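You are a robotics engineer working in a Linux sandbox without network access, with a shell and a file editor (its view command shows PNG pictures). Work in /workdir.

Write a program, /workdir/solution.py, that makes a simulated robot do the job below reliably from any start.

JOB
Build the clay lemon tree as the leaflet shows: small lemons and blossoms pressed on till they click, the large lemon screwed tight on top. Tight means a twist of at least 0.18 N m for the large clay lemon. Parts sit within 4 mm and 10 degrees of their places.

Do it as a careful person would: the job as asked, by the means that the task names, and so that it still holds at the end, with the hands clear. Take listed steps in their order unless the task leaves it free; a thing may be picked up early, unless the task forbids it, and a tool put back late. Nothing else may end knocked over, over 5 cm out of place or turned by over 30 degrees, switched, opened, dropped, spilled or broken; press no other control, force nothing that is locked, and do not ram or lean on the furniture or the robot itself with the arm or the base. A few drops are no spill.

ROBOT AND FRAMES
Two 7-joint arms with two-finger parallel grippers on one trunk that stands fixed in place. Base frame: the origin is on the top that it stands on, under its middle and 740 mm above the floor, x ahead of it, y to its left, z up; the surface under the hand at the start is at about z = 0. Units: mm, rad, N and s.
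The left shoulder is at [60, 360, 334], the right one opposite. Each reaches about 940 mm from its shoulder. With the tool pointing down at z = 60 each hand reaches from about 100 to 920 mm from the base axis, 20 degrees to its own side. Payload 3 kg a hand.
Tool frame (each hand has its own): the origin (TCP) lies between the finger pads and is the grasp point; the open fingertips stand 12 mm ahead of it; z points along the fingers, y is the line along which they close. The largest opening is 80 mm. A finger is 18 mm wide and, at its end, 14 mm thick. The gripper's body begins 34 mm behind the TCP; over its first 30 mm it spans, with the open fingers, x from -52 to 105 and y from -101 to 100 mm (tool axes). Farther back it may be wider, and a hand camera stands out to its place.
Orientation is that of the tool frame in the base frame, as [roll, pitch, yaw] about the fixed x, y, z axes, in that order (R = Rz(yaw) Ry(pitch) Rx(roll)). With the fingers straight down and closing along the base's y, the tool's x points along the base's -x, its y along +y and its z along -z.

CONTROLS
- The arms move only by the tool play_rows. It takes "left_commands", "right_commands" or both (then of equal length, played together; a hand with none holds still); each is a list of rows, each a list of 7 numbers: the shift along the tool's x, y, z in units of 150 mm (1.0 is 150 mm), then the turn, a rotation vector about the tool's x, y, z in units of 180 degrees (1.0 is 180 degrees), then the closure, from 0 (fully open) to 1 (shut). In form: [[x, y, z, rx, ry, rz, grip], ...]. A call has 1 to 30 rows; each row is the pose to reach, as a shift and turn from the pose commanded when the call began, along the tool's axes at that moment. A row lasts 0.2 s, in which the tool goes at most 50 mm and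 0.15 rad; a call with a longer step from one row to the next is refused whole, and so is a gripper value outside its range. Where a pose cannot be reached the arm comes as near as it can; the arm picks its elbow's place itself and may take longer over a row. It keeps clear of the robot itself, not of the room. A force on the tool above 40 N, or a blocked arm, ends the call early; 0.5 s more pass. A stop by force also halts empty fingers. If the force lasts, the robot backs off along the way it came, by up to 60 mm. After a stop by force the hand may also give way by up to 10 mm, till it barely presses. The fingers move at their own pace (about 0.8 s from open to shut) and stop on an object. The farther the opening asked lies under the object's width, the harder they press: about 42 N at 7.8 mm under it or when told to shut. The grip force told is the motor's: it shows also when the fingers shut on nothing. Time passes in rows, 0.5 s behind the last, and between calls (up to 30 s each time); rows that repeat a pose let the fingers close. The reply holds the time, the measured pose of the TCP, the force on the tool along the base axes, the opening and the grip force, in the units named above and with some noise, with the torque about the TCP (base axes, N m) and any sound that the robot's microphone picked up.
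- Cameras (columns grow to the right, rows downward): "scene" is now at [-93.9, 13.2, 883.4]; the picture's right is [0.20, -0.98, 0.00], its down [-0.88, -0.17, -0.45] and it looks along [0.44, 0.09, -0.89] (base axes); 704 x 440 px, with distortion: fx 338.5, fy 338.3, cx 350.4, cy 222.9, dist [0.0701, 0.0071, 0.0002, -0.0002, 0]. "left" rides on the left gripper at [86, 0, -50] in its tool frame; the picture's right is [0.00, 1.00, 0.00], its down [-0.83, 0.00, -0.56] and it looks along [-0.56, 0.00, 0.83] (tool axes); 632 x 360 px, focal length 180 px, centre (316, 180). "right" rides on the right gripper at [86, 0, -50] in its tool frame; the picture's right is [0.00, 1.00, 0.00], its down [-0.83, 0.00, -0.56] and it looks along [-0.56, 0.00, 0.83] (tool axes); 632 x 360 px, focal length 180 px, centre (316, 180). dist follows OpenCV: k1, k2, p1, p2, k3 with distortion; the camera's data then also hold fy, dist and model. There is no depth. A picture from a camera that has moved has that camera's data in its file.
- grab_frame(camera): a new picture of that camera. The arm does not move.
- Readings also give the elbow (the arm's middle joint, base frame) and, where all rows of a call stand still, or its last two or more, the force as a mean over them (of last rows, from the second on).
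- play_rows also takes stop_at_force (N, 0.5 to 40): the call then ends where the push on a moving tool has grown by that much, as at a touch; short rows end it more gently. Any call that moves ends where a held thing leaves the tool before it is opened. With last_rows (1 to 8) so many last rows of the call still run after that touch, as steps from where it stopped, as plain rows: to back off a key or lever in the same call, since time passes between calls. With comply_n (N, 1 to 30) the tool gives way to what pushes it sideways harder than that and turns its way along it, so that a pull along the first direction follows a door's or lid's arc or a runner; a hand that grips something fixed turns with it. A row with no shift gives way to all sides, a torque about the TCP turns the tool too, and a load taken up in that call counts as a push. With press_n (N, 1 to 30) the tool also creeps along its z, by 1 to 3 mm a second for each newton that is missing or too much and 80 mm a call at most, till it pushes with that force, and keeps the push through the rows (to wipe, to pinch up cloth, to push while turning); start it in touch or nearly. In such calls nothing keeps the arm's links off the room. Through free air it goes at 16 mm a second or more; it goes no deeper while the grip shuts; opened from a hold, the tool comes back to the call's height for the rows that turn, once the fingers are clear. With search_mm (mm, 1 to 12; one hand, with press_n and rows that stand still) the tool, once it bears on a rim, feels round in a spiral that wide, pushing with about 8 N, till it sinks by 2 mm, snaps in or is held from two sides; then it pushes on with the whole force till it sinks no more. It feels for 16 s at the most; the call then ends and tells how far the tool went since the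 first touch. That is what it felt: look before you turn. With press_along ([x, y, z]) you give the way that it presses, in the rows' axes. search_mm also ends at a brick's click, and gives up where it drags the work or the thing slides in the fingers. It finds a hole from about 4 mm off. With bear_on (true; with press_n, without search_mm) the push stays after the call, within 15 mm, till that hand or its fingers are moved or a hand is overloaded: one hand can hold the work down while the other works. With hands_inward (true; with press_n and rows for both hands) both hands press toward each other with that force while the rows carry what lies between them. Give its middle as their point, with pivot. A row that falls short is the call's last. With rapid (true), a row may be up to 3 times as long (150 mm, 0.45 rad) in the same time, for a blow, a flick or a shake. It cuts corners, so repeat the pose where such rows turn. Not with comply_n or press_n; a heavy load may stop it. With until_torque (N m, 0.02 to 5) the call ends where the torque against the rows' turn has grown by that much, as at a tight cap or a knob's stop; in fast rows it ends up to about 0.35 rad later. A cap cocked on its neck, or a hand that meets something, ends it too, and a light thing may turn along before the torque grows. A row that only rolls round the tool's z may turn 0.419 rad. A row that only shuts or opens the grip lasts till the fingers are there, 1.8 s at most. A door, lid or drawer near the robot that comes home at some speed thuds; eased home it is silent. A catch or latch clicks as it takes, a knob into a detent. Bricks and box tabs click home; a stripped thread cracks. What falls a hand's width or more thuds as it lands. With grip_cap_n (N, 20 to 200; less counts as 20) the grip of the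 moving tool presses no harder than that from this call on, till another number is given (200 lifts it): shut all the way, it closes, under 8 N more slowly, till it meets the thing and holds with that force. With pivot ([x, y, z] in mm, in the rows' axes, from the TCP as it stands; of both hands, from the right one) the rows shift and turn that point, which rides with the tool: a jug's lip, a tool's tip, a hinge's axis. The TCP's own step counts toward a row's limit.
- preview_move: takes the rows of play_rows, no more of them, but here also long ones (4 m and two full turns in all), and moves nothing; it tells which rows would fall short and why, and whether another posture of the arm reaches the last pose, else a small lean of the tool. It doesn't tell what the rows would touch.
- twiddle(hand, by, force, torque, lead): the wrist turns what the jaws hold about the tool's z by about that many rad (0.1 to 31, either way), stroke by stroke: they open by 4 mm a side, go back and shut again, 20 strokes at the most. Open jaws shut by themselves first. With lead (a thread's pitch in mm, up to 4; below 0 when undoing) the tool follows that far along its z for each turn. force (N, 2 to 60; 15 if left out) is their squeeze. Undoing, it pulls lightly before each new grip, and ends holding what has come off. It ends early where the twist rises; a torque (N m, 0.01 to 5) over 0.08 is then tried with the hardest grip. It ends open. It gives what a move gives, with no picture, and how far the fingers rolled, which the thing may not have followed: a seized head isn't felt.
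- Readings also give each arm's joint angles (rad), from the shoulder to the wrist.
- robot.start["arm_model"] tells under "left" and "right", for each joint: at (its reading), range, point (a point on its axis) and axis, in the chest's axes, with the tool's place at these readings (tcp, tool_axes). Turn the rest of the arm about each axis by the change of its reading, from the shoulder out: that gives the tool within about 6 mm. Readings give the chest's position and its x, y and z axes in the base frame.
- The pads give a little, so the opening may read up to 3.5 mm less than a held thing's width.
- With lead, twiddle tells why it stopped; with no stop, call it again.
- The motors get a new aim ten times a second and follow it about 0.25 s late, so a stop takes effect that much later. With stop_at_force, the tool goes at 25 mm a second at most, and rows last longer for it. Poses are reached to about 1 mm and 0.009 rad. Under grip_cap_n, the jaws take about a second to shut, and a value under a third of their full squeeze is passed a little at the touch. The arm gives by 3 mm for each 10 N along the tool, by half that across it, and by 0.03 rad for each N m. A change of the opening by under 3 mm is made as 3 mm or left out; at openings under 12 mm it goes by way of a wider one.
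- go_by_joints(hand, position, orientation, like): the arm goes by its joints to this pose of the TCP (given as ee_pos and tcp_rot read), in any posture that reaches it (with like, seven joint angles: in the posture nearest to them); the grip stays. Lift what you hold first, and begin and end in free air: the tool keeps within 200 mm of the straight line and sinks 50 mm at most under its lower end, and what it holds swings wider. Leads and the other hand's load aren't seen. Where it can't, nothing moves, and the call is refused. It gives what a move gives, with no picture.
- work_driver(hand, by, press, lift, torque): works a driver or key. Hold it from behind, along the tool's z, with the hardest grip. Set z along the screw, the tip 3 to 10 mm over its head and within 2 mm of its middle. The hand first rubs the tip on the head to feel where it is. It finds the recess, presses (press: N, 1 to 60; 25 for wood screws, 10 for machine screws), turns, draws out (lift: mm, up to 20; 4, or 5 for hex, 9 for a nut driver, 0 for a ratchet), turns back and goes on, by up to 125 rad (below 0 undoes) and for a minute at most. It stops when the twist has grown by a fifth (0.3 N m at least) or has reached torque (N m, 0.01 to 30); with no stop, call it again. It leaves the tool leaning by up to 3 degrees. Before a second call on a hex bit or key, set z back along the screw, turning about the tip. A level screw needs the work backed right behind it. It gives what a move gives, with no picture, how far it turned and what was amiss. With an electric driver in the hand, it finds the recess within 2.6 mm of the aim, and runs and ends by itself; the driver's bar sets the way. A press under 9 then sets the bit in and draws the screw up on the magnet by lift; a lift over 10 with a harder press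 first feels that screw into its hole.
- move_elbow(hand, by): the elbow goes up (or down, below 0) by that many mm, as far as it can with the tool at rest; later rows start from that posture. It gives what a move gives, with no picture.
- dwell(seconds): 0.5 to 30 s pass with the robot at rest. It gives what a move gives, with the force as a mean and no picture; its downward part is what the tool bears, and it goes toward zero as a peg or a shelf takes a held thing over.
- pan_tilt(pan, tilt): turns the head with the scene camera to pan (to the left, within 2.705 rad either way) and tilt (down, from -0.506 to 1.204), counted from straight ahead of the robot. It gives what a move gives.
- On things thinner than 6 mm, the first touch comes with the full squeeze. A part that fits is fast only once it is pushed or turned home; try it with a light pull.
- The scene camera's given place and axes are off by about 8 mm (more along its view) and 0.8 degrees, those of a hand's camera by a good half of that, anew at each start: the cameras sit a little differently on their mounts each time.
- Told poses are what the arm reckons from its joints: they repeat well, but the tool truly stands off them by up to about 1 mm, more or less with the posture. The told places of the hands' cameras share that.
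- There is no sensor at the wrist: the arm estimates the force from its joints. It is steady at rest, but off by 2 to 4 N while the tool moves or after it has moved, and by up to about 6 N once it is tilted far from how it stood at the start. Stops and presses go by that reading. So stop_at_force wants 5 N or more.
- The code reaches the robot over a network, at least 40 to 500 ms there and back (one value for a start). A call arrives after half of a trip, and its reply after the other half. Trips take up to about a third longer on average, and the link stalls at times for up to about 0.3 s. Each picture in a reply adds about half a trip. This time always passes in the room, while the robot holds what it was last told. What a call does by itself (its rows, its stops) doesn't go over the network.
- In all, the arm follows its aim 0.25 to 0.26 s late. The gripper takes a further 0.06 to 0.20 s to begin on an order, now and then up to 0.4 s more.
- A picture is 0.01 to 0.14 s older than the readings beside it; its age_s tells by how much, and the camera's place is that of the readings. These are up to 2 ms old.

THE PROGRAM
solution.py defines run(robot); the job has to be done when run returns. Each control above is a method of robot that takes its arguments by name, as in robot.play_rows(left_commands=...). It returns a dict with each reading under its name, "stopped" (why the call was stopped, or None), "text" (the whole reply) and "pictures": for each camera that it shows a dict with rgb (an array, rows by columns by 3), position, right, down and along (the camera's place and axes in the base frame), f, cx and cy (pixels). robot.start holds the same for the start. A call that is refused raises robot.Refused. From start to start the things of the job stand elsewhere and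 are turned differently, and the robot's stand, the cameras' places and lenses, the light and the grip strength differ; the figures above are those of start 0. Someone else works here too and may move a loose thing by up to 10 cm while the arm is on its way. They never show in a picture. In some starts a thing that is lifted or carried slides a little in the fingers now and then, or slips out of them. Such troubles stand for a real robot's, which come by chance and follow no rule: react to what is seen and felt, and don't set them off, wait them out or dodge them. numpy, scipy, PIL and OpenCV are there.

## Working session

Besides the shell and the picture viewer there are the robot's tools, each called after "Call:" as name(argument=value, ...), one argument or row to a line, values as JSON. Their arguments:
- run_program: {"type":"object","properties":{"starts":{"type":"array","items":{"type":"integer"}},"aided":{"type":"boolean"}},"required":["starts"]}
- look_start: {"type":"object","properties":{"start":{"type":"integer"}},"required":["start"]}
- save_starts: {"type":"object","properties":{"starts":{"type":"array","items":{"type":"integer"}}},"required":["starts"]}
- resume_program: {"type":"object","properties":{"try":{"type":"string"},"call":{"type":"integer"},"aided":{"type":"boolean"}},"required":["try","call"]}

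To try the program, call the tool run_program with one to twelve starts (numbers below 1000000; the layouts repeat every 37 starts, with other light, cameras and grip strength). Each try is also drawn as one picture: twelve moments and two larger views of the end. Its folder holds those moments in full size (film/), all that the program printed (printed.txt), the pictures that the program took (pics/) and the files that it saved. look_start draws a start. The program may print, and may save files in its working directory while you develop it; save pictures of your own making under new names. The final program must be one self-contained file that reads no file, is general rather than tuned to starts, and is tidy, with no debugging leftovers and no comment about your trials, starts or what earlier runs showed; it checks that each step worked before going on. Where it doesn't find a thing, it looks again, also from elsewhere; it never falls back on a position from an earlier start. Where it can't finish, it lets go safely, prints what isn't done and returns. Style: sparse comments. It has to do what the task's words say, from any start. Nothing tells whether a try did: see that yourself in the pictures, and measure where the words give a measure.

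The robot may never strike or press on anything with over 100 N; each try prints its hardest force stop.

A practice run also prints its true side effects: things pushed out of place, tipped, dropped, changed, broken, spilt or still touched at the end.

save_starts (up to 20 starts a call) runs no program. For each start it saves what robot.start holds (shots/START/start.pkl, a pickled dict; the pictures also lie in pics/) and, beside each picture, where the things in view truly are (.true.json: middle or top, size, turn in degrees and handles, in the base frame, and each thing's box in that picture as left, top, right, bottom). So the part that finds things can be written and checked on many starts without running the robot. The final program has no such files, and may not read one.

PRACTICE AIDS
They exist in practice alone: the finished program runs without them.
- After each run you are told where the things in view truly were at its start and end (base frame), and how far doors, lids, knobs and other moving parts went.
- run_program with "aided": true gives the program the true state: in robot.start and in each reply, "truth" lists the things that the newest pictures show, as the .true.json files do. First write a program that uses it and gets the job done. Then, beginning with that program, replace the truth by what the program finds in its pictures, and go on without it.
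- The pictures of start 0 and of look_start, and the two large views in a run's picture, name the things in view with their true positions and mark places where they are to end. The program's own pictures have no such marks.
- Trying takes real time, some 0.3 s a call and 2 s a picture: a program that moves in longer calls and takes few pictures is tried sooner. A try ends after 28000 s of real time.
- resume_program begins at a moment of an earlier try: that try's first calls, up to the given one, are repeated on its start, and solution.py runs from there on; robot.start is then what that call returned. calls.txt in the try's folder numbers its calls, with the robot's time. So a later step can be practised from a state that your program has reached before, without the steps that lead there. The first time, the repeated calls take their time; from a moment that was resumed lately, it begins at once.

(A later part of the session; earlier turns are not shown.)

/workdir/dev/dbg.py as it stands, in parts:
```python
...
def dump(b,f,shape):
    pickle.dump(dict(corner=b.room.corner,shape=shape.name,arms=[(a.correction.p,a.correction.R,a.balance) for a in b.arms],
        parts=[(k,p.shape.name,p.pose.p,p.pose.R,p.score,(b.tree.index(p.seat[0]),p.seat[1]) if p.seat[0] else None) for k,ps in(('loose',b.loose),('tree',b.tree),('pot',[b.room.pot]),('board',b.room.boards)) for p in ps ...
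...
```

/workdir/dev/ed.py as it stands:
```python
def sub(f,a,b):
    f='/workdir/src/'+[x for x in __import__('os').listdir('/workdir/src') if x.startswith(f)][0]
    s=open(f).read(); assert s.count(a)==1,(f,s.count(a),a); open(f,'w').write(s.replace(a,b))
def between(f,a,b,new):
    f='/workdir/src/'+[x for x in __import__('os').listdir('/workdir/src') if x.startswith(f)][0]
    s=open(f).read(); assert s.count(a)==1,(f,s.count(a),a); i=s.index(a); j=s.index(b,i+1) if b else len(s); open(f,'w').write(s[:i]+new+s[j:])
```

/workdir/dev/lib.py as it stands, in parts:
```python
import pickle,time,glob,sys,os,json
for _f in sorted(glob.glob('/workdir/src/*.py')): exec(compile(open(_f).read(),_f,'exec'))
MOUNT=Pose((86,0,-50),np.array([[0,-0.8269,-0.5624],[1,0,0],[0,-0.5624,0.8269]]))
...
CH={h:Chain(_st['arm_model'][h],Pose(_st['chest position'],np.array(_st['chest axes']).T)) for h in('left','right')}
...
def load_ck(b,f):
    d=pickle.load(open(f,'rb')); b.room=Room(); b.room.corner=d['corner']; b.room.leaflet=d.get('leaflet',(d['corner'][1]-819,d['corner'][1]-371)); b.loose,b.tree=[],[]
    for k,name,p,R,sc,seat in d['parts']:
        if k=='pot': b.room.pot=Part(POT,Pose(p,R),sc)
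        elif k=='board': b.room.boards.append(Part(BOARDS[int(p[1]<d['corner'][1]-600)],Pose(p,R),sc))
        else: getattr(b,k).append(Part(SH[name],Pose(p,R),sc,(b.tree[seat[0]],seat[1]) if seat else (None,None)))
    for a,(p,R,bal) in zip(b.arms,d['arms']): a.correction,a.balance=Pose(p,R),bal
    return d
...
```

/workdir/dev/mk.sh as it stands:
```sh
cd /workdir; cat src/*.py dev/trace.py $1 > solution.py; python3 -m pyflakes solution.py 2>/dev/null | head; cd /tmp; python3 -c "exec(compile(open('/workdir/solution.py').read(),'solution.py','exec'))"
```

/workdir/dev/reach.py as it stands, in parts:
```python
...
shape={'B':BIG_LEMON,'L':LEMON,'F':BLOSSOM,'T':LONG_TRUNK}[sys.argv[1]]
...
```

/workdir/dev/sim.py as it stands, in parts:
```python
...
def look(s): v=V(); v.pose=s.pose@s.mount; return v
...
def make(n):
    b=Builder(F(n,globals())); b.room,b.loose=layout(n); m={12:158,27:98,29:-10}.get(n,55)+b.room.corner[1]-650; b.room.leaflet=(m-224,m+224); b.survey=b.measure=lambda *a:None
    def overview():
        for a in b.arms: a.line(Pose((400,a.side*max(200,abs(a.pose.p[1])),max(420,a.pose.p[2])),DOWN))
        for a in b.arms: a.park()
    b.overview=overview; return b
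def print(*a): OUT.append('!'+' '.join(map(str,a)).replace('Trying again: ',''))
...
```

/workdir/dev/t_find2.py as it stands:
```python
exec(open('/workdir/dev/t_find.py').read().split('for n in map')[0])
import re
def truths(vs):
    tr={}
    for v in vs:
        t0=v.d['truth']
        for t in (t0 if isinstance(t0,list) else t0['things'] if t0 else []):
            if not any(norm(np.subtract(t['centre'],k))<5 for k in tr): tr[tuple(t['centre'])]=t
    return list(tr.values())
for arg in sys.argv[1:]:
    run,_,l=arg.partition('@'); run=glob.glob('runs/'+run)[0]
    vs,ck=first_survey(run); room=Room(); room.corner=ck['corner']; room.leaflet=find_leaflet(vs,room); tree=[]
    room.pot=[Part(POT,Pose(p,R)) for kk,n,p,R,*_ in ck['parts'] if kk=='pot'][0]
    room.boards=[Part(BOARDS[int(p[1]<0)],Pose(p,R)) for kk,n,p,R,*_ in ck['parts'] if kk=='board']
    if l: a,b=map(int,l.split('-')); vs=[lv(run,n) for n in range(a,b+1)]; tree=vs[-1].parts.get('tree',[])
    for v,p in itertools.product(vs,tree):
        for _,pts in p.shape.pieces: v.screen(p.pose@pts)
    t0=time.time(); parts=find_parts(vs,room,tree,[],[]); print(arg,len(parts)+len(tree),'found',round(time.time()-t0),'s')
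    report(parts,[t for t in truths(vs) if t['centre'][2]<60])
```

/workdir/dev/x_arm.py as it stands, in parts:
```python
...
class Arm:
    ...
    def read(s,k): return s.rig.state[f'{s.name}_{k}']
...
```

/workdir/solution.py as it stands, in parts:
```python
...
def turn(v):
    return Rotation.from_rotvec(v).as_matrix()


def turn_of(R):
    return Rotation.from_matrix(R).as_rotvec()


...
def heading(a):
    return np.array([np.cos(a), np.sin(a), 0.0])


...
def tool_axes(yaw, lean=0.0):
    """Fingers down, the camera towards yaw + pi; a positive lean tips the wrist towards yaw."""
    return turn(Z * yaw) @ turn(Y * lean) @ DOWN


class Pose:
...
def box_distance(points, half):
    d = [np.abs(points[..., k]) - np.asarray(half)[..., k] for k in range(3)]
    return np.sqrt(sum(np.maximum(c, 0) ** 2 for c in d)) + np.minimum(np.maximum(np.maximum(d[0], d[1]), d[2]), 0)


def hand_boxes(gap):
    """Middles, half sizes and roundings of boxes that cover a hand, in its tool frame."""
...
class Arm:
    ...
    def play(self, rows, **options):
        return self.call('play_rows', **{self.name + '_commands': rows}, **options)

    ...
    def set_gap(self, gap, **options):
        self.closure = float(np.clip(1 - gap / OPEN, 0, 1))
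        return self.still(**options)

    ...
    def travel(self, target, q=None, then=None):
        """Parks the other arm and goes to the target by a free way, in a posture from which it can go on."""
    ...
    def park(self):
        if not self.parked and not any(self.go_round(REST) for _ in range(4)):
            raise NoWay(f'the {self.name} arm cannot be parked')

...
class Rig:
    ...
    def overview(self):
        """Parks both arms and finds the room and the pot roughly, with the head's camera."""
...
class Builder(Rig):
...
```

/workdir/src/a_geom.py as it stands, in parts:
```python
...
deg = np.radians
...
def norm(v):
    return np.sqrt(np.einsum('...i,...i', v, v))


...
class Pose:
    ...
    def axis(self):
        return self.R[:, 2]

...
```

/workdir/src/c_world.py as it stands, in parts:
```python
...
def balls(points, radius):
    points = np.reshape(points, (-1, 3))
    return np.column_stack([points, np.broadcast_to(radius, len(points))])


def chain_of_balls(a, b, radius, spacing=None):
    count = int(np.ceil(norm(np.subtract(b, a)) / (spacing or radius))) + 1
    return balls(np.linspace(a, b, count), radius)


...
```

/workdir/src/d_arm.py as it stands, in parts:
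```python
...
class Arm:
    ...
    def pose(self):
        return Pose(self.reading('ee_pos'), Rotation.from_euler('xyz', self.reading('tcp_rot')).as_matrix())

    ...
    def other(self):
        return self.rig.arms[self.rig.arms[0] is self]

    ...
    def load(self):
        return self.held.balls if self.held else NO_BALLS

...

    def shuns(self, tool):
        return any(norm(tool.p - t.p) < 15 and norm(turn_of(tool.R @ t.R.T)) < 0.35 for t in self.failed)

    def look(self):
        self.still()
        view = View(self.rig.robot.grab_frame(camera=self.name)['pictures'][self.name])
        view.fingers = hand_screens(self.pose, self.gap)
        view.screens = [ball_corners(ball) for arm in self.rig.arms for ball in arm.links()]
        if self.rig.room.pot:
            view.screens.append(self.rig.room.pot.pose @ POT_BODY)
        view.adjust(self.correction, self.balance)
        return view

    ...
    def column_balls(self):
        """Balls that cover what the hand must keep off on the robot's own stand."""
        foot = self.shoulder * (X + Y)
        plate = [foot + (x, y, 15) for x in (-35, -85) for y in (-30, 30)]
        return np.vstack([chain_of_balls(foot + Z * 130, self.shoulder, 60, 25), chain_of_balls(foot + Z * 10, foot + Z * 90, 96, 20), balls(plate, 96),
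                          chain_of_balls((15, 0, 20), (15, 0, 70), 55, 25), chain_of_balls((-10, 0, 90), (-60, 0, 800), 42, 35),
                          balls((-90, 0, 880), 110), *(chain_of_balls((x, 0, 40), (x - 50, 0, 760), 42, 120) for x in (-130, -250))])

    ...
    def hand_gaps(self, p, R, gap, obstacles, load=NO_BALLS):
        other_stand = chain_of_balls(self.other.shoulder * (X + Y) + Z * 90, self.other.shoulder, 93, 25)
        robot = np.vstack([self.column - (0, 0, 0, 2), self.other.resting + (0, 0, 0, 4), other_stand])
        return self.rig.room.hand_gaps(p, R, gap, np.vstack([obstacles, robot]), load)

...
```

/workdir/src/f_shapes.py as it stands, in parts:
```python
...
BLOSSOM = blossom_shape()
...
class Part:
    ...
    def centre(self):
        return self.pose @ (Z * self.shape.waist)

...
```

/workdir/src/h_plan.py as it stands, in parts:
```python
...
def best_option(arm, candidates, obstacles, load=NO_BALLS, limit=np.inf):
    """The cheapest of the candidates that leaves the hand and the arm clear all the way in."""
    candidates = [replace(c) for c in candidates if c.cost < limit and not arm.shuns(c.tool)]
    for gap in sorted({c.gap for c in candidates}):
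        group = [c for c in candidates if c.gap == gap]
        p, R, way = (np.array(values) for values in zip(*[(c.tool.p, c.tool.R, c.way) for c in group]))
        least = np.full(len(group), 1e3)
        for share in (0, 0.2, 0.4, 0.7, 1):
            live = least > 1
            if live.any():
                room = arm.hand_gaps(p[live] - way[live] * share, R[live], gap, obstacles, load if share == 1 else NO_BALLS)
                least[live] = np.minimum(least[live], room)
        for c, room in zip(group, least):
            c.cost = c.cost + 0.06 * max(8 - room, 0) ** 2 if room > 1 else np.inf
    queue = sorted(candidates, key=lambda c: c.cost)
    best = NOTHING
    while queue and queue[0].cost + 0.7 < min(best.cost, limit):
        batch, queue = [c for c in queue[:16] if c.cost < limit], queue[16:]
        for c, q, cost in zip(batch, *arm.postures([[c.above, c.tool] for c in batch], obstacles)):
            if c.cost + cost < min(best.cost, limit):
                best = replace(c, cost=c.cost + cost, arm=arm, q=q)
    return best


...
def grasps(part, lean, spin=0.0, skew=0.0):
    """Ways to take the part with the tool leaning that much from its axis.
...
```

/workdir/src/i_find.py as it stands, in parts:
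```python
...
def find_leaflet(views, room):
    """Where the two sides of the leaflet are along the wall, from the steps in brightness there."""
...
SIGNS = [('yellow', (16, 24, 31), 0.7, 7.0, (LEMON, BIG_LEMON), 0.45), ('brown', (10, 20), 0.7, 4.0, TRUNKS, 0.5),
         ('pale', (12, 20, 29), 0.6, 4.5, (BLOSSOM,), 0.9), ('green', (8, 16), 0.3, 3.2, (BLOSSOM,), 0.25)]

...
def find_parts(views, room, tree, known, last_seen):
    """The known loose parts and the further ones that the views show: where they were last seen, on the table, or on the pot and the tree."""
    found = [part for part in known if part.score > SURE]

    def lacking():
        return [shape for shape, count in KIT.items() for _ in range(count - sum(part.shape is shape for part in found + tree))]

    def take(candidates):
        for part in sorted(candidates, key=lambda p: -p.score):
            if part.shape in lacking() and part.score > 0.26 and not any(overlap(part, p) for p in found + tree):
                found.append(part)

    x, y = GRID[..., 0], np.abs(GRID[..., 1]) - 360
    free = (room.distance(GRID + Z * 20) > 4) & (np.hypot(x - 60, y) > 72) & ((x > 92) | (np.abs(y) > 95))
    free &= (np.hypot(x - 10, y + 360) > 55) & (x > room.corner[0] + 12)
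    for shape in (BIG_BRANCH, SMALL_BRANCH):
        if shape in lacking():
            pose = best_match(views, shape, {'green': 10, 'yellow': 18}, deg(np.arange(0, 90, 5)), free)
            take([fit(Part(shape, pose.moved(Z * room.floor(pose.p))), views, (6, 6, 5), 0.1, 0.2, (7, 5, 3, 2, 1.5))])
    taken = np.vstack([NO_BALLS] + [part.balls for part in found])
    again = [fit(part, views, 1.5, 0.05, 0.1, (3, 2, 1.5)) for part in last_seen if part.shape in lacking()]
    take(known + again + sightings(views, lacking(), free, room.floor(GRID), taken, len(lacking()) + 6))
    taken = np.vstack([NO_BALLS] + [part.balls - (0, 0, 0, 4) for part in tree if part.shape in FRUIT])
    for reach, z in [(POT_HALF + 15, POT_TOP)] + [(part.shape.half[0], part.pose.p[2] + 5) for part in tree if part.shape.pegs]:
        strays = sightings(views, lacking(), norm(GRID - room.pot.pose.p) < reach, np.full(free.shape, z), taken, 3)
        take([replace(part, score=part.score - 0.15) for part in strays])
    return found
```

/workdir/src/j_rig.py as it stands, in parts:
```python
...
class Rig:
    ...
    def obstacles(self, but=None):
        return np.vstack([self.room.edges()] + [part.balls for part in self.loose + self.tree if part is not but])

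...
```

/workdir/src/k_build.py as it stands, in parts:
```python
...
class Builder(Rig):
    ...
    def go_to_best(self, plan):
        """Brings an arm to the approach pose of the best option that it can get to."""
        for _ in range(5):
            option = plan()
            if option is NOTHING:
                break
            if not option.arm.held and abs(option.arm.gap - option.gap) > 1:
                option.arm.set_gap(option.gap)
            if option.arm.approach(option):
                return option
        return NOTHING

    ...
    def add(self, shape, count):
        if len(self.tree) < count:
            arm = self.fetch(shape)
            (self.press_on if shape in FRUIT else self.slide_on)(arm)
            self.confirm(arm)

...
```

View /tmp/m.png

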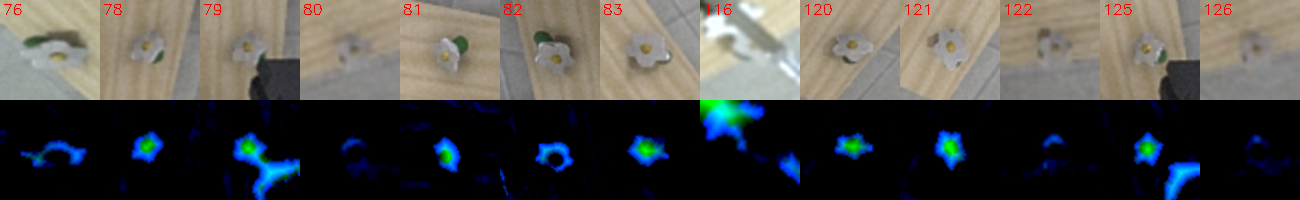

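```bash
cd /workdir; sed -i "s/('pale', (12, 20, 29), 0.6, 4.5,/('pale', (12, 20, 29), 0.45, 4.0,/; s/len(lacking()) + 6))/len(lacking()) + 10))/" src/i_find.py; python3 dev/t_find2.py 028_start12@72-83 028_start12@84-93 028_start12@94-102 028_start12@103-114 028_start12@115-126 028_start12 028_start15@123-134 > /tmp/a.txt 2>&1 & python3 dev/t_find2.py 028_start2 028_start10 028_start1 026_start3 028_start15 028_start4 > /tmp/b.txt 2>&1; wait; cat /tmp/a.txt /tmp/b.txt; (timeout 500 python3 dev/sim.py 2 12 > /tmp/a.txt 2>&1 & timeout 500 python3 dev/sim.py 4 10 > /tmp/b.txt 2>&1; wait); cat /tmp/a.txt /tmp/b.txt
```

```text
028_start12@72-83 18 found 8 s
028_start12@84-93 18 found 8 s
028_start12@94-102 18 found 8 s
028_start12@103-114 18 found 9 s
028_start12@115-126 18 found 8 s
028_start12 18 found 13 s
028_start15@123-134 18 found 1 s
028_start2 18 found 12 s
028_start10 18 found 9 s
028_start1 18 found 12 s
026_start3 18 found 11 s
028_start15 18 found 12 s
    short trunk piece [269. 435.  10.] err [ 0.4 -0.1 -2.6] tilt 30 28 0.78
028_start4 18 found 13 s
2 ok 91s 441c [sl83R-75c8>90] [sl84L-75c9>90] sl83R-45c10 sl87L75c9 [sl95R142c26>90] [ll97R-121c8>90]
12 ok 211s 418c [sl87R-90c9>90] [b175L150c23>100] [b68L-30c11>0]
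4 FAILED 339s 439c [ll94R-105c7>90] [b176L-135c22>100] !no grasp brings the blossom to the tree
```

```bash
cd /workdir; cat dev/dbg.py
python3 - <<'E'
exec(open('/workdir/dev/sim.py').read().split("if __name__")[0])
b=make(4)
for p in b.loose: sys.stdout.write(f'{p.shape.name} {p.centre.round()} t{np.degrees(p.tilt):.0f} h{np.degrees(np.arctan2(*p.pose.axis[1::-1])):.0f}\n')
sys.stdout.write(str(b.room.pot.pose.p))
E
```

```text
# run the planning sim; at the first 'no grasp' print why
__name__='x'; exec(open('/workdir/dev/sim.py').read()); import builtins; P=builtins.print
n=int(sys.argv[1]); b=make(n); f=f'/tmp/dbg{n}.pkl'
def dump(b,f,shape):
    pickle.dump(dict(corner=b.room.corner,shape=shape.name,arms=[(a.correction.p,a.correction.R,a.balance) for a in b.arms],
        parts=[(k,p.shape.name,p.pose.p,p.pose.R,p.score,(b.tree.index(p.seat[0]),p.seat[1]) if p.seat[0] else None) for k,ps in(('loose',b.loose),('tree',b.tree),('pot',[b.room.pot]),('board',b.room.boards)) for p in ps]),open(f,'wb'))
if os.path.exists(f) and not os.environ.get('NEW'): b.overview(); shape=SH[load_ck(b,f)['shape']]
else:
    class Stop(Exception): pass
    _f=Builder.fetch
    def fetch(s,shape):
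        try: return _f(s,shape)
        except Trouble: dump(s,f,shape); raise Stop(shape)
    Builder.fetch=fetch
    try: b.build(); P('ok',OUT); sys.exit()
    except Stop as e: shape=e.args[0]
    P(' '.join(OUT))
P('pot',b.room.pot.pose.p.round(),'tree',len(b.tree),'corner',b.room.corner.round())
for p in [p for p in b.loose if p.shape is shape]:
    P(p.shape.name,p.centre.round(),p.pose.axis.round(2),'near',[(o.shape.name,(o.centre-p.centre).round()[:2].tolist()) for o in b.loose if o is not p and norm(o.centre-p.centre)<70],'wall',b.room.wall_distance(p.centre[None]).round())
    obs=np.vstack([b.obstacles(p),p.balls-(0,0,0,4)])
    for lean,skew in itertools.product(ALL_LEANS,deg(eval(os.environ.get('SK','[0]')))):
        g=grasps(p,lean,0,skew)
        if not g: continue
        a=b.arms[0]; G=np.array([[b.room.hand_gaps(c.tool.p[None],c.tool.R[None],c.gap,balls(Z*2e3,0))[0]]+[box_gaps(c.tool.p[None],c.tool.R[None],c.gap,o)[0] for o in(np.vstack([k.column for k in b.arms])-(0,0,0,2),b.obstacles(p),p.balls-(0,0,0,4))] for c in g]); gp=G[G.min(1).argmax()]
        if gp.min()<-8: continue
        os_=[best_option(a,g,obs) for a in b.arms]; o=min(os_,key=lambda o:o.cost); pl=sh=-1
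        if o is not NOTHING:
            held=replace(p,pose=o.tool.inv()@o.part.pose); pl=best_option(o.arm,placings(held,b.goals(shape),o.width+8),b.obstacles(p),held.balls).cost
            sh=best_option(o.arm,placings(held,b.resting_goals(p),o.width+8),b.obstacles(p),held.balls).cost
        P('  ',round(np.degrees(lean)),round(np.degrees(skew)),'room/robot/obst/self',np.minimum(gp,99).round().astype(int),[round(float(o.cost),1) for o in os_],'mount',round(pl,1),'shift',round(sh,1))
large branch [367. 308.  23.] t0 h45
small branch [ 418. -306.   21.] t1 h117
small lemon [ 386. -178.   28.] t3 h-152
small lemon [ 270. -119.   28.] t4 h-88
small lemon [ 304. -245.   23.] t85 h158
small lemon [ 298. -298.   23.] t80 h37
large lemon [214. 168.  20.] t94 h45
small lemon [ 311. -184.   23.] t97 h-106
small lemon [ 347. -111.   24.] t89 h62
long trunk piece [312. 428.  27.] t3 h-91
small lemon [ 438. -179.   23.] t87 h-34
short trunk piece [254. 374.  18.] t2 h-89
small lemon [ 448. -115.   23.] t82 h-146
long trunk piece [242. 303.  27.] t1 h171
blossom [ 152. -279.   15.] t65 h167
blossom [ 212. -236.   29.] t3 h-30
blossom [190. -94.  29.] t4 h-38
blossom [ 145. -189.    2.] t176 h-167
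[357.72102769  79.38331202  -1.25609736]
```

```bash
cd /workdir; cat > dev/e_self.py <<'E'

def run(robot):
    import pickle,re
    b=Builder(robot); b.overview(); rnd=np.random.default_rng(0); out=[]; texts={}
    def axis_gap(T,foot,gap):
        m,h,r=hand_boxes(gap); loc=(np.linspace(foot,foot+Z*334,40)-T.p)@T.R
        return (box_distance(loc[:,None]-m,h)-r).min()
    foot=b.arms[1].shoulder*(X+Y); go=[]
    for arm in b.arms:
        arm.set_gap(44)
        for yaw0 in (0,1.6,3.1,-1.6):
            T0=Pose((300,-200,200),tool_axes(yaw0))
            try: arm.travel(T0)
            except Trouble as e: print(e); continue
            for k in range(70 if arm.name=='left' else 40):
                out_=heading(rnd.uniform(0,2.0)); R=turn(np.cross(Z,out_)*rnd.uniform(-.3,1.1))@turn(out_*rnd.normal(0,.25))@tool_axes(yaw0+rnd.uniform(-.8,.8))
                z=rnd.choice([15,30,65,110,160]); d=60
                while axis_gap(Pose(foot+out_*d+Z*z,R),foot,44)<132: d+=3
                now=arm.pose; poses=[Pose(foot+out_*(d-2.5*i)+Z*z,R) for i in range(30)]
                rows=[[*(now.R.T@(T.p-now.p)/150).tolist(),*(turn_of(now.R.T@T.R)/np.pi).tolist(),arm.closure] for T in poses]
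                try: t=robot.preview_move(**{arm.name+'_commands':rows})['text']
                except robot.Refused as e: t='REFUSED '+str(e)
                out.append(dict(arm=arm.name,q=arm.q,p=[T.p for T in poses],R=R,text=t)); texts.setdefault(re.sub(r'[\d.]+','#',t)[:140],t)
        arm.park()
    pickle.dump(out,open('probe.pkl','wb'))
    for t in list(texts.values())[:3]: print(t[:420])
E
cat src/*.py dev/e_self.py > solution.py
```

```text
(no output)
```

Call:
run_program(
  starts=[4],
  aided=true,
)

```text
start 4: the program ran to its end; ended at 137 s after 460 calls; force stops 0; side effects: none; picture: runs/030_start4/film.png
truly, at the start (base frame, mm): majolica pot middle [358.0, 79.0, 100.0], turned 162.0 degrees; long trunk piece middle [242.0, 303.0, 27.0], turned 64.0 degrees; long trunk piece middle [312.0, 428.0, 27.0], turned 97.0 degrees; short trunk piece middle [255.0, 374.0, 18.0], turned 106.0 degrees; large leafy branch middle [368.0, 308.0, 19.0], turned -91.0 degrees; small leafy branch middle [418.0, -306.0, 19.0], turned -66.0 degrees; small clay lemon middle [270.0, -120.0, 31.0], turned -90.0 degrees; small clay lemon middle [310.0, -187.0, 24.0], turned -14.0 degrees; small clay lemon middle [302.0, -244.0, 25.0], turned -92.0 degrees; small clay lemon middle [300.0, -296.0, 25.0], turned 143.0 degrees; white clay blossom middle [190.0, -94.0, 20.0], turned -107.0 degrees; white clay blossom middle [145.0, -189.0, 11.0], turned -80.0 degrees; white clay blossom middle [212.0, -236.0, 20.0], turned -90.0 degrees; white clay blossom middle [161.0, -281.0, 10.0], turned 125.0 degrees; small clay lemon middle [349.0, -108.0, 25.0], turned 173.0 degrees; small clay lemon middle [440.0, -181.0, 25.0], turned -144.0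 degrees
truly, at the end (base frame, mm): majolica pot middle [358.0, 79.0, 100.0], turned 162.0 degrees; long trunk piece middle [242.0, 303.0, 27.0], turned 64.0 degrees; long trunk piece middle [312.0, 428.0, 27.0], turned 97.0 degrees; short trunk piece middle [255.0, 374.0, 18.0], turned 106.0 degrees; large leafy branch middle [368.0, 308.0, 19.0], turned -91.0 degrees; small leafy branch middle [418.0, -306.0, 19.0], turned -66.0 degrees; small clay lemon middle [270.0, -120.0, 31.0], turned -90.0 degrees; small clay lemon middle [310.0, -187.0, 24.0], turned -14.0 degrees; small clay lemon middle [302.0, -244.0, 25.0], turned -92.0 degrees; small clay lemon middle [300.0, -296.0, 25.0], turned 143.0 degrees; white clay blossom middle [190.0, -94.0, 20.0], turned -107.0 degrees; white clay blossom middle [145.0, -189.0, 11.0], turned -80.0 degrees; white clay blossom middle [212.0, -236.0, 20.0], turned -90.0 degrees; white clay blossom middle [161.0, -281.0, 10.0], turned 125.0 degrees; small clay lemon middle [349.0, -108.0, 25.0], turned 173.0 degrees; small clay lemon middle [440.0, -181.0, 25.0], turned -144.0 degrees
left hand would fall short: row 17, 18, 19, 20, 21, 22, 23, 24, 25, 26, 27, 28, 29, 30 (row 17: the arm would meet the robot's body; short by 3.0 mm and 0.0 rad; no clear posture reaches the last pose from here)
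left hand would fall short: row 1, 2, 3, 4, 5, 6, 7, 8, 9, 10, 11, 12, 13, 14, 15, 16, 17, 18, 19, 20, 21, 22, 23, 24, 25, 26, 27, 28, 29, 30 (row 1: the arm would meet the robot's body; short by 25.0 mm and 0.052 rad; no clear posture reaches the last pose from here; it does with the tool turned by [-0.384, 0.314, -0.175] rad about the base axes)
left hand would fall short: row 24, 25, 26, 27, 28, 29, 30 (row 24: the arm would meet the other arm; short by 4.0 mm and 0.0 rad; no clear posture reaches the last pose from here)
```

```bash
cd /workdir; cat > dev/t_self.py <<'E'
exec(open('/workdir/dev/lib.py').read())
import re
D=pickle.load(open('runs/030_start4/probe.pkl','rb')); foot=CH['right'].points[0]*(X+Y)
from collections import Counter
data=[]; C=Counter()
for d in D:
    m=re.search(r'\(row (\d+): ([^;]*); short by ([\d.]+)',d['text'])
    C[d['arm'],m and (m[2],int(m[1])>1)]+=1
    if m and int(m[1])>1: data.append((d['arm'],m[2],Pose(d['p'][int(m[1])-2],d['R'])))
if __name__=='__main__':
  for k,v in C.items(): print(k,v)
  m,h,r=hand_boxes(44); G={}
  for arm,why,T in data:
    ax=np.linspace(foot,foot+Z*334,68); dd=box_distance(((ax-T.p)@T.R)[:,None]-m,h)-r; k=np.unravel_index(dd.argmin(),dd.shape)
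    G.setdefault((arm,why[-12:],int(min(k[1],10)),int(ax[k[0],2]//60*60)),[]).append(round(dd.min()))
  for k in sorted(G): print(k,sorted(G[k]))
E
python3 dev/t_self.py
```

```text
('left', ("the arm would meet the robot's body", True)) 161
('left', ("the arm would meet the robot's body", False)) 30
('left', ('the arm would meet the other arm', True)) 51
('left', None) 23
('left', ('the arm would meet the other arm', False)) 7
('left', ('the arm is stretched', False)) 4
('left', ('joint 2, 7 at its end (1 is at the shoulder)', False)) 2
('left', ('joint 5 at its end (1 is at the shoulder)', False)) 2
('right', ('joint 2, 4 at its end (1 is at the shoulder)', False)) 45
('right', ("the arm would meet the robot's body", True)) 66
('right', ('joint 2, 4 at its end (1 is at the shoulder)', True)) 9
('right', ('joint 4 at its end (1 is at the shoulder)', False)) 12
('right', ("the arm would meet the robot's body", False)) 14
('right', None) 3
('right', ('joint 4 at its end (1 is at the shoulder)', True)) 5
('right', ('joint 4, 7 at its end (1 is at the shoulder)', False)) 1
('right', ('joint 7 at its end (1 is at the shoulder)', False)) 1
('right', ('joint 4, 7 at its end (1 is at the shoulder)', True)) 1
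('right', ('joint 2, 7 at its end (1 is at the shoulder)', False)) 3
('left', 'he other arm', 0, 120) [65]
('left', 'he other arm', 0, 180) [65, 95]
('left', 'he other arm', 0, 240) [75]
('left', 'he other arm', 1, 180) [104]
('left', 'he other arm', 2, 60) [84, 92]
('left', 'he other arm', 2, 120) [89, 89, 93, 96, 107, 120]
('left', 'he other arm', 2, 180) [73, 86, 90, 100, 103, 118]
('left', 'he other arm', 2, 240) [70, 105]
('left', 'he other arm', 3, 120) [90, 92, 100, 102, 105]
('left', 'he other arm', 3, 180) [83, 99, 128, 131]
('left', 'he other arm', 4, 60) [95, 100]
('left', 'he other arm', 4, 120) [84, 87, 106]
('left', 'he other arm', 4, 180) [64, 73, 81, 81, 83, 87, 95]
('left', 'he other arm', 9, 240) [66, 93]
('left', 'he other arm', 9, 300) [78, 79, 82, 117]
('left', 'he other arm', 10, 60) [103]
('left', 'he other arm', 10, 120) [88]
('left', 'he other arm', 10, 180) [69]
('left', "robot's body", 0, 0) [97]
('left', "robot's body", 0, 60) [93, 94, 95, 95, 96, 96, 97, 97, 98, 99, 99, 99, 100, 100, 101]
('left', "robot's body", 0, 120) [72, 91, 92, 92, 94, 95, 96, 97, 98, 98]
('left', "robot's body", 0, 180) [69, 82, 90, 91, 92, 97]
('left', "robot's body", 0, 240) [66, 72]
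('left', "robot's body", 1, 0) [95]
('left', "robot's body", 1, 60) [92, 96, 96, 97, 98, 98]
('left', "robot's body", 1, 120) [66, 86, 90, 92, 98, 99, 99]
('left', "robot's body", 2, 60) [86, 88, 89, 92, 93, 94, 95, 95, 96, 97]
('left', "robot's body", 2, 120) [86, 87, 89, 90, 94, 95, 95, 98]
('left', "robot's body", 2, 180) [94, 94]
('left', "robot's body", 3, 60) [99, 99, 101, 101, 101, 102, 103, 103]
('left', "robot's body", 3, 120) [101, 102]
('left', "robot's body", 3, 180) [84, 86, 95]
('left', "robot's body", 4, 0) [100]
('left', "robot's body", 4, 60) [92, 95, 96, 97, 99, 100, 100, 100]
('left', "robot's body", 4, 120) [89, 90, 92, 92, 92, 92, 93, 94, 95, 95, 95, 96, 96, 98, 98, 99, 101]
('left', "robot's body", 4, 180) [86, 88]
('left', "robot's body", 4, 240) [87]
('left', "robot's body", 8, 240) [81]
('left', "robot's body", 9, 240) [67, 76, 81]
('left', "robot's body", 10, 0) [94, 98, 100, 100, 101, 101, 102, 102, 102, 102, 102, 103, 103, 103, 104]
('left', "robot's body", 10, 60) [102, 102, 102, 103, 103, 103, 103, 103, 103, 104, 104, 104, 104, 104, 104, 104, 104, 104, 105, 105, 105]
('left', "robot's body", 10, 120) [80, 85, 90, 96, 100, 103, 103, 103, 103, 104]
('left', "robot's body", 10, 180) [91]
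('right', 'he shoulder)', 0, 60) [100]
('right', 'he shoulder)', 0, 120) [97, 134]
('right', 'he shoulder)', 0, 180) [97]
('right', 'he shoulder)', 1, 60) [117]
('right', 'he shoulder)', 1, 180) [123]
('right', 'he shoulder)', 4, 0) [100]
('right', 'he shoulder)', 4, 180) [69, 88, 90, 120, 130]
('right', 'he shoulder)', 4, 240) [99, 108]
('right', 'he shoulder)', 10, 60) [127]
('right', "robot's body", 0, 60) [93, 95, 95, 95, 95, 96, 97, 97, 97, 97, 98, 98, 99, 99, 100, 101]
('right', "robot's body", 0, 120) [94, 97, 98, 103, 111]
('right', "robot's body", 0, 180) [65, 69, 75, 76, 88, 89, 100, 104]
('right', "robot's body", 0, 240) [65]
('right', "robot's body", 1, 60) [98]
('right', "robot's body", 1, 120) [96]
('right', "robot's body", 2, 60) [89, 93, 106]
('right', "robot's body", 4, 60) [95, 95, 95, 97]
('right', "robot's body", 4, 120) [85, 87, 95, 97]
('right', "robot's body", 4, 180) [98, 103]
('right', "robot's body", 4, 240) [91, 98]
('right', "robot's body", 10, 0) [99, 100, 102, 103, 104, 105, 105]
('right', "robot's body", 10, 60) [99, 102, 103, 103, 104, 105]
('right', "robot's body", 10, 120) [83, 90, 95, 102, 103, 103]
```

```bash
cd /workdir; cat > /tmp/e.py <<'E'
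exec(open('/workdir/dev/ed.py').read())
sub('d_',"""        other_stand = chain_of_balls(self.other.shoulder * (X + Y) + Z * 90, self.other.shoulder, 93, 25)
""","""        other_stand = chain_of_balls(self.other.shoulder * (X + Y) + Z * 200, self.other.shoulder, 86, 25)
""")
sub('d_',"chain_of_balls(foot + Z * 10, foot + Z * 90, 96, 20), balls(plate, 96),","chain_of_balls(foot + Z * 10, foot + Z * 110, 98, 20), balls(plate, 96),")
E
python3 /tmp/e.py; sed -i "s/dict(corner=b.room.corner,shape/dict(corner=b.room.corner,leaflet=b.room.leaflet,shape/" dev/dbg.py; NEW=1 SK="[0,30,-30,90]" timeout 570 python3 dev/dbg.py 4 2>&1 | tail -40
```

```text
lt3L45c3 [ll94R-105c7>90] lb0R-0c2 sl3L0c0 sl4L0c0 sl82L-45c5 sl80L-45c7 b3L-0c2 b4L0c1 [b176L-135c22>100] b68R45c6
pot [358.  79.  -1.] tree 9 corner [-105.  651.    0.]
blossom [ 152. -279.   15.] [-0.88  0.21  0.42] near [] wall [252.]
   -90 0 room/robot/obst/self [-4 -6  1 11] [inf, inf] mount -1 shift -1
   -90 30 room/robot/obst/self [-2 -2  0  8] [inf, inf] mount -1 shift -1
   -90 90 room/robot/obst/self [-4 11 -1  6] [inf, inf] mount -1 shift -1
   -75 30 room/robot/obst/self [-6 -4 29  7] [inf, inf] mount -1 shift -1
   -75 90 room/robot/obst/self [-3  2 -2  6] [inf, inf] mount -1 shift -1
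   90 0 room/robot/obst/self [-4 -6  1 11] [inf, inf] mount -1 shift -1
   90 90 room/robot/obst/self [-6 -1 -6  8] [inf, inf] mount -1 shift -1
   105 0 room/robot/obst/self [ 0 -1 -1  6] [inf, inf] mount -1 shift -1
   105 30 room/robot/obst/self [-2 -4  6 12] [inf, inf] mount -1 shift -1
   105 90 room/robot/obst/self [-3 11  0  5] [inf, inf] mount -1 shift -1
   120 0 room/robot/obst/self [-6  9 -6  9] [inf, inf] mount -1 shift -1
   120 30 room/robot/obst/self [-5  9 -5 10] [inf, inf] mount -1 shift -1
   120 90 room/robot/obst/self [-5  2 -2  6] [inf, inf] mount -1 shift -1
```

```bash
cd /workdir; cat > /tmp/t.py <<'E'
__name__='x'; exec(open('/workdir/dev/sim.py').read()); import builtins; P=builtins.print
b=make(4); b.overview(); load_ck(b,'/tmp/dbg4.pkl'); p=[p for p in b.loose if p.shape is BLOSSOM][0]
obs=np.vstack([b.obstacles(p),p.balls-(0,0,0,4)]); res=[]
for lean,skew in itertools.product(deg(np.arange(-180,180,7.5)),deg(np.arange(-75,91,15))):
    g=[c for c in grasps(p,lean,0,skew)]
    for rise in (0,4):
        for gap in {c.gap for c in g}:
            gg=[c for c in g if c.gap==gap]
            r=b.arms[0].hand_gaps(np.array([c.tool.p+Z*rise for c in gg]),np.array([c.tool.R for c in gg]),gap,obs)
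            k=r.argmax(); res.append((r[k].round(1),round(np.degrees(lean)),round(np.degrees(skew)),rise,gap,gg[k].width,gg[k].tool.p.round().tolist(),gg[k].tool.axis.round(2).tolist(),round(gg[k].cost,1)))
res.sort(reverse=True); seen=set()
for r in res:
    if r[1:4] not in seen and len(seen)<22: seen.add(r[1:4]); P(*r)
E
python3 /tmp/t.py
```

```text
2.5 112 15 4 33.0 28.0 [166.0, -278.0, 16.0] [-0.73, -0.14, -0.67] 8.7
2.3 112 30 4 36.0 27.0 [165.0, -275.0, 16.0] [-0.67, -0.32, -0.67] 5.7
1.7 -90 15 4 44.0 28.0 [164.0, -278.0, 18.0] [-0.41, -0.14, -0.9] 4.7
1.0 112 0 4 31.0 15.0 [175.0, -284.0, 13.0] [-0.71, 0.17, -0.68] 4.0
0.9 -90 45 4 45.0 29.0 [161.0, -275.0, 18.0] [-0.29, -0.33, -0.9] 4.7
0.6 -90 15 0 33.0 28.0 [164.0, -278.0, 18.0] [-0.41, -0.14, -0.9] 8.7
0.5 -90 60 4 34.0 29.0 [163.0, -278.0, 19.0] [-0.47, -0.12, -0.88] 9.4
0.5 -90 30 4 33.0 28.0 [161.0, -275.0, 18.0] [-0.31, -0.36, -0.88] 9.4
0.3 112 15 0 45.0 29.0 [166.0, -279.0, 17.0] [-0.73, -0.02, -0.68] 4.0
0.3 -90 45 0 34.0 29.0 [161.0, -275.0, 18.0] [-0.29, -0.33, -0.9] 8.7
-0.3 112 45 4 45.0 29.0 [163.0, -274.0, 16.0] [-0.56, -0.49, -0.67] 4.7
-0.4 105 15 4 33.0 28.0 [165.0, -277.0, 17.0] [-0.62, -0.27, -0.74] 9.4
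-0.7 112 60 4 38.0 29.0 [164.0, -275.0, 17.0] [-0.59, -0.45, -0.67] 5.7
-0.8 -82 15 4 44.0 28.0 [162.0, -277.0, 18.0] [-0.28, -0.26, -0.92] 5.4
-1.1 -90 60 0 46.0 30.0 [160.0, -276.0, 18.0] [-0.19, -0.39, -0.9] 4.7
-1.3 -90 75 4 32.0 27.0 [163.0, -279.0, 19.0] [-0.52, -0.16, -0.84] 10.1
-1.7 112 75 4 33.0 28.0 [160.0, -278.0, 13.0] [-0.45, -0.59, -0.67] 5.4
-1.7 112 60 0 34.0 29.0 [164.0, -275.0, 17.0] [-0.59, -0.45, -0.67] 8.7
-1.7 112 45 0 34.0 29.0 [163.0, -274.0, 16.0] [-0.56, -0.49, -0.67] 8.7
-1.7 112 30 0 44.0 28.0 [165.0, -276.0, 17.0] [-0.7, -0.21, -0.68] 4.0
-2.1 105 90 4 30.0 25.0 [162.0, -277.0, 16.0] [-0.39, -0.55, -0.74] 6.9
-2.2 -82 15 0 33.0 28.0 [162.0, -277.0, 18.0] [-0.28, -0.26, -0.92] 9.4
```

```bash
cd /workdir; cat > /tmp/e.py <<'E'
exec(open('/workdir/dev/ed.py').read())
between('d_',"    def shuns(self, tool):","    def look(self):",'''    def distrust(self, tool):
        """The cost of a tool pose for being like one that has failed."""
        likeness = [max(norm(tool.p - t.p) / 15, norm(turn_of(tool.R @ t.R.T)) / 0.35) for t in self.failed if norm(tool.p - t.p) < 15]
        return sum(np.inf if k < 0.3 else 4.0 for k in likeness if k < 1)

''')
sub('h_',"    candidates = [replace(c) for c in candidates if c.cost < limit and not arm.shuns(c.tool)]\n","    candidates = [replace(c, cost=c.cost + arm.distrust(c.tool)) for c in candidates if c.cost < limit]\n")
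sub('k_',"        for _ in range(5):\n            option = plan()","        for _ in range(8):\n            option = plan()")
E
python3 /tmp/e.py; sh dev/mk.sh; rm -rf /tmp/w; mkdir /tmp/w; cp -r src /tmp/w/; sed "s#/workdir/src#/tmp/w/src#" dev/lib.py > /tmp/w/lib.py; sed "s#/workdir/dev/lib.py#/tmp/w/lib.py#" dev/sim.py > /tmp/w/sim.py; nohup nice -n 19 python3 /tmp/w/sim.py 28 14 32 35 34 27 7 19 17 21 24 31 33 5 18 13 20 25 26 > /tmp/sim_a.txt 2>&1 &
sleep 1; echo started
```

```text
started
```

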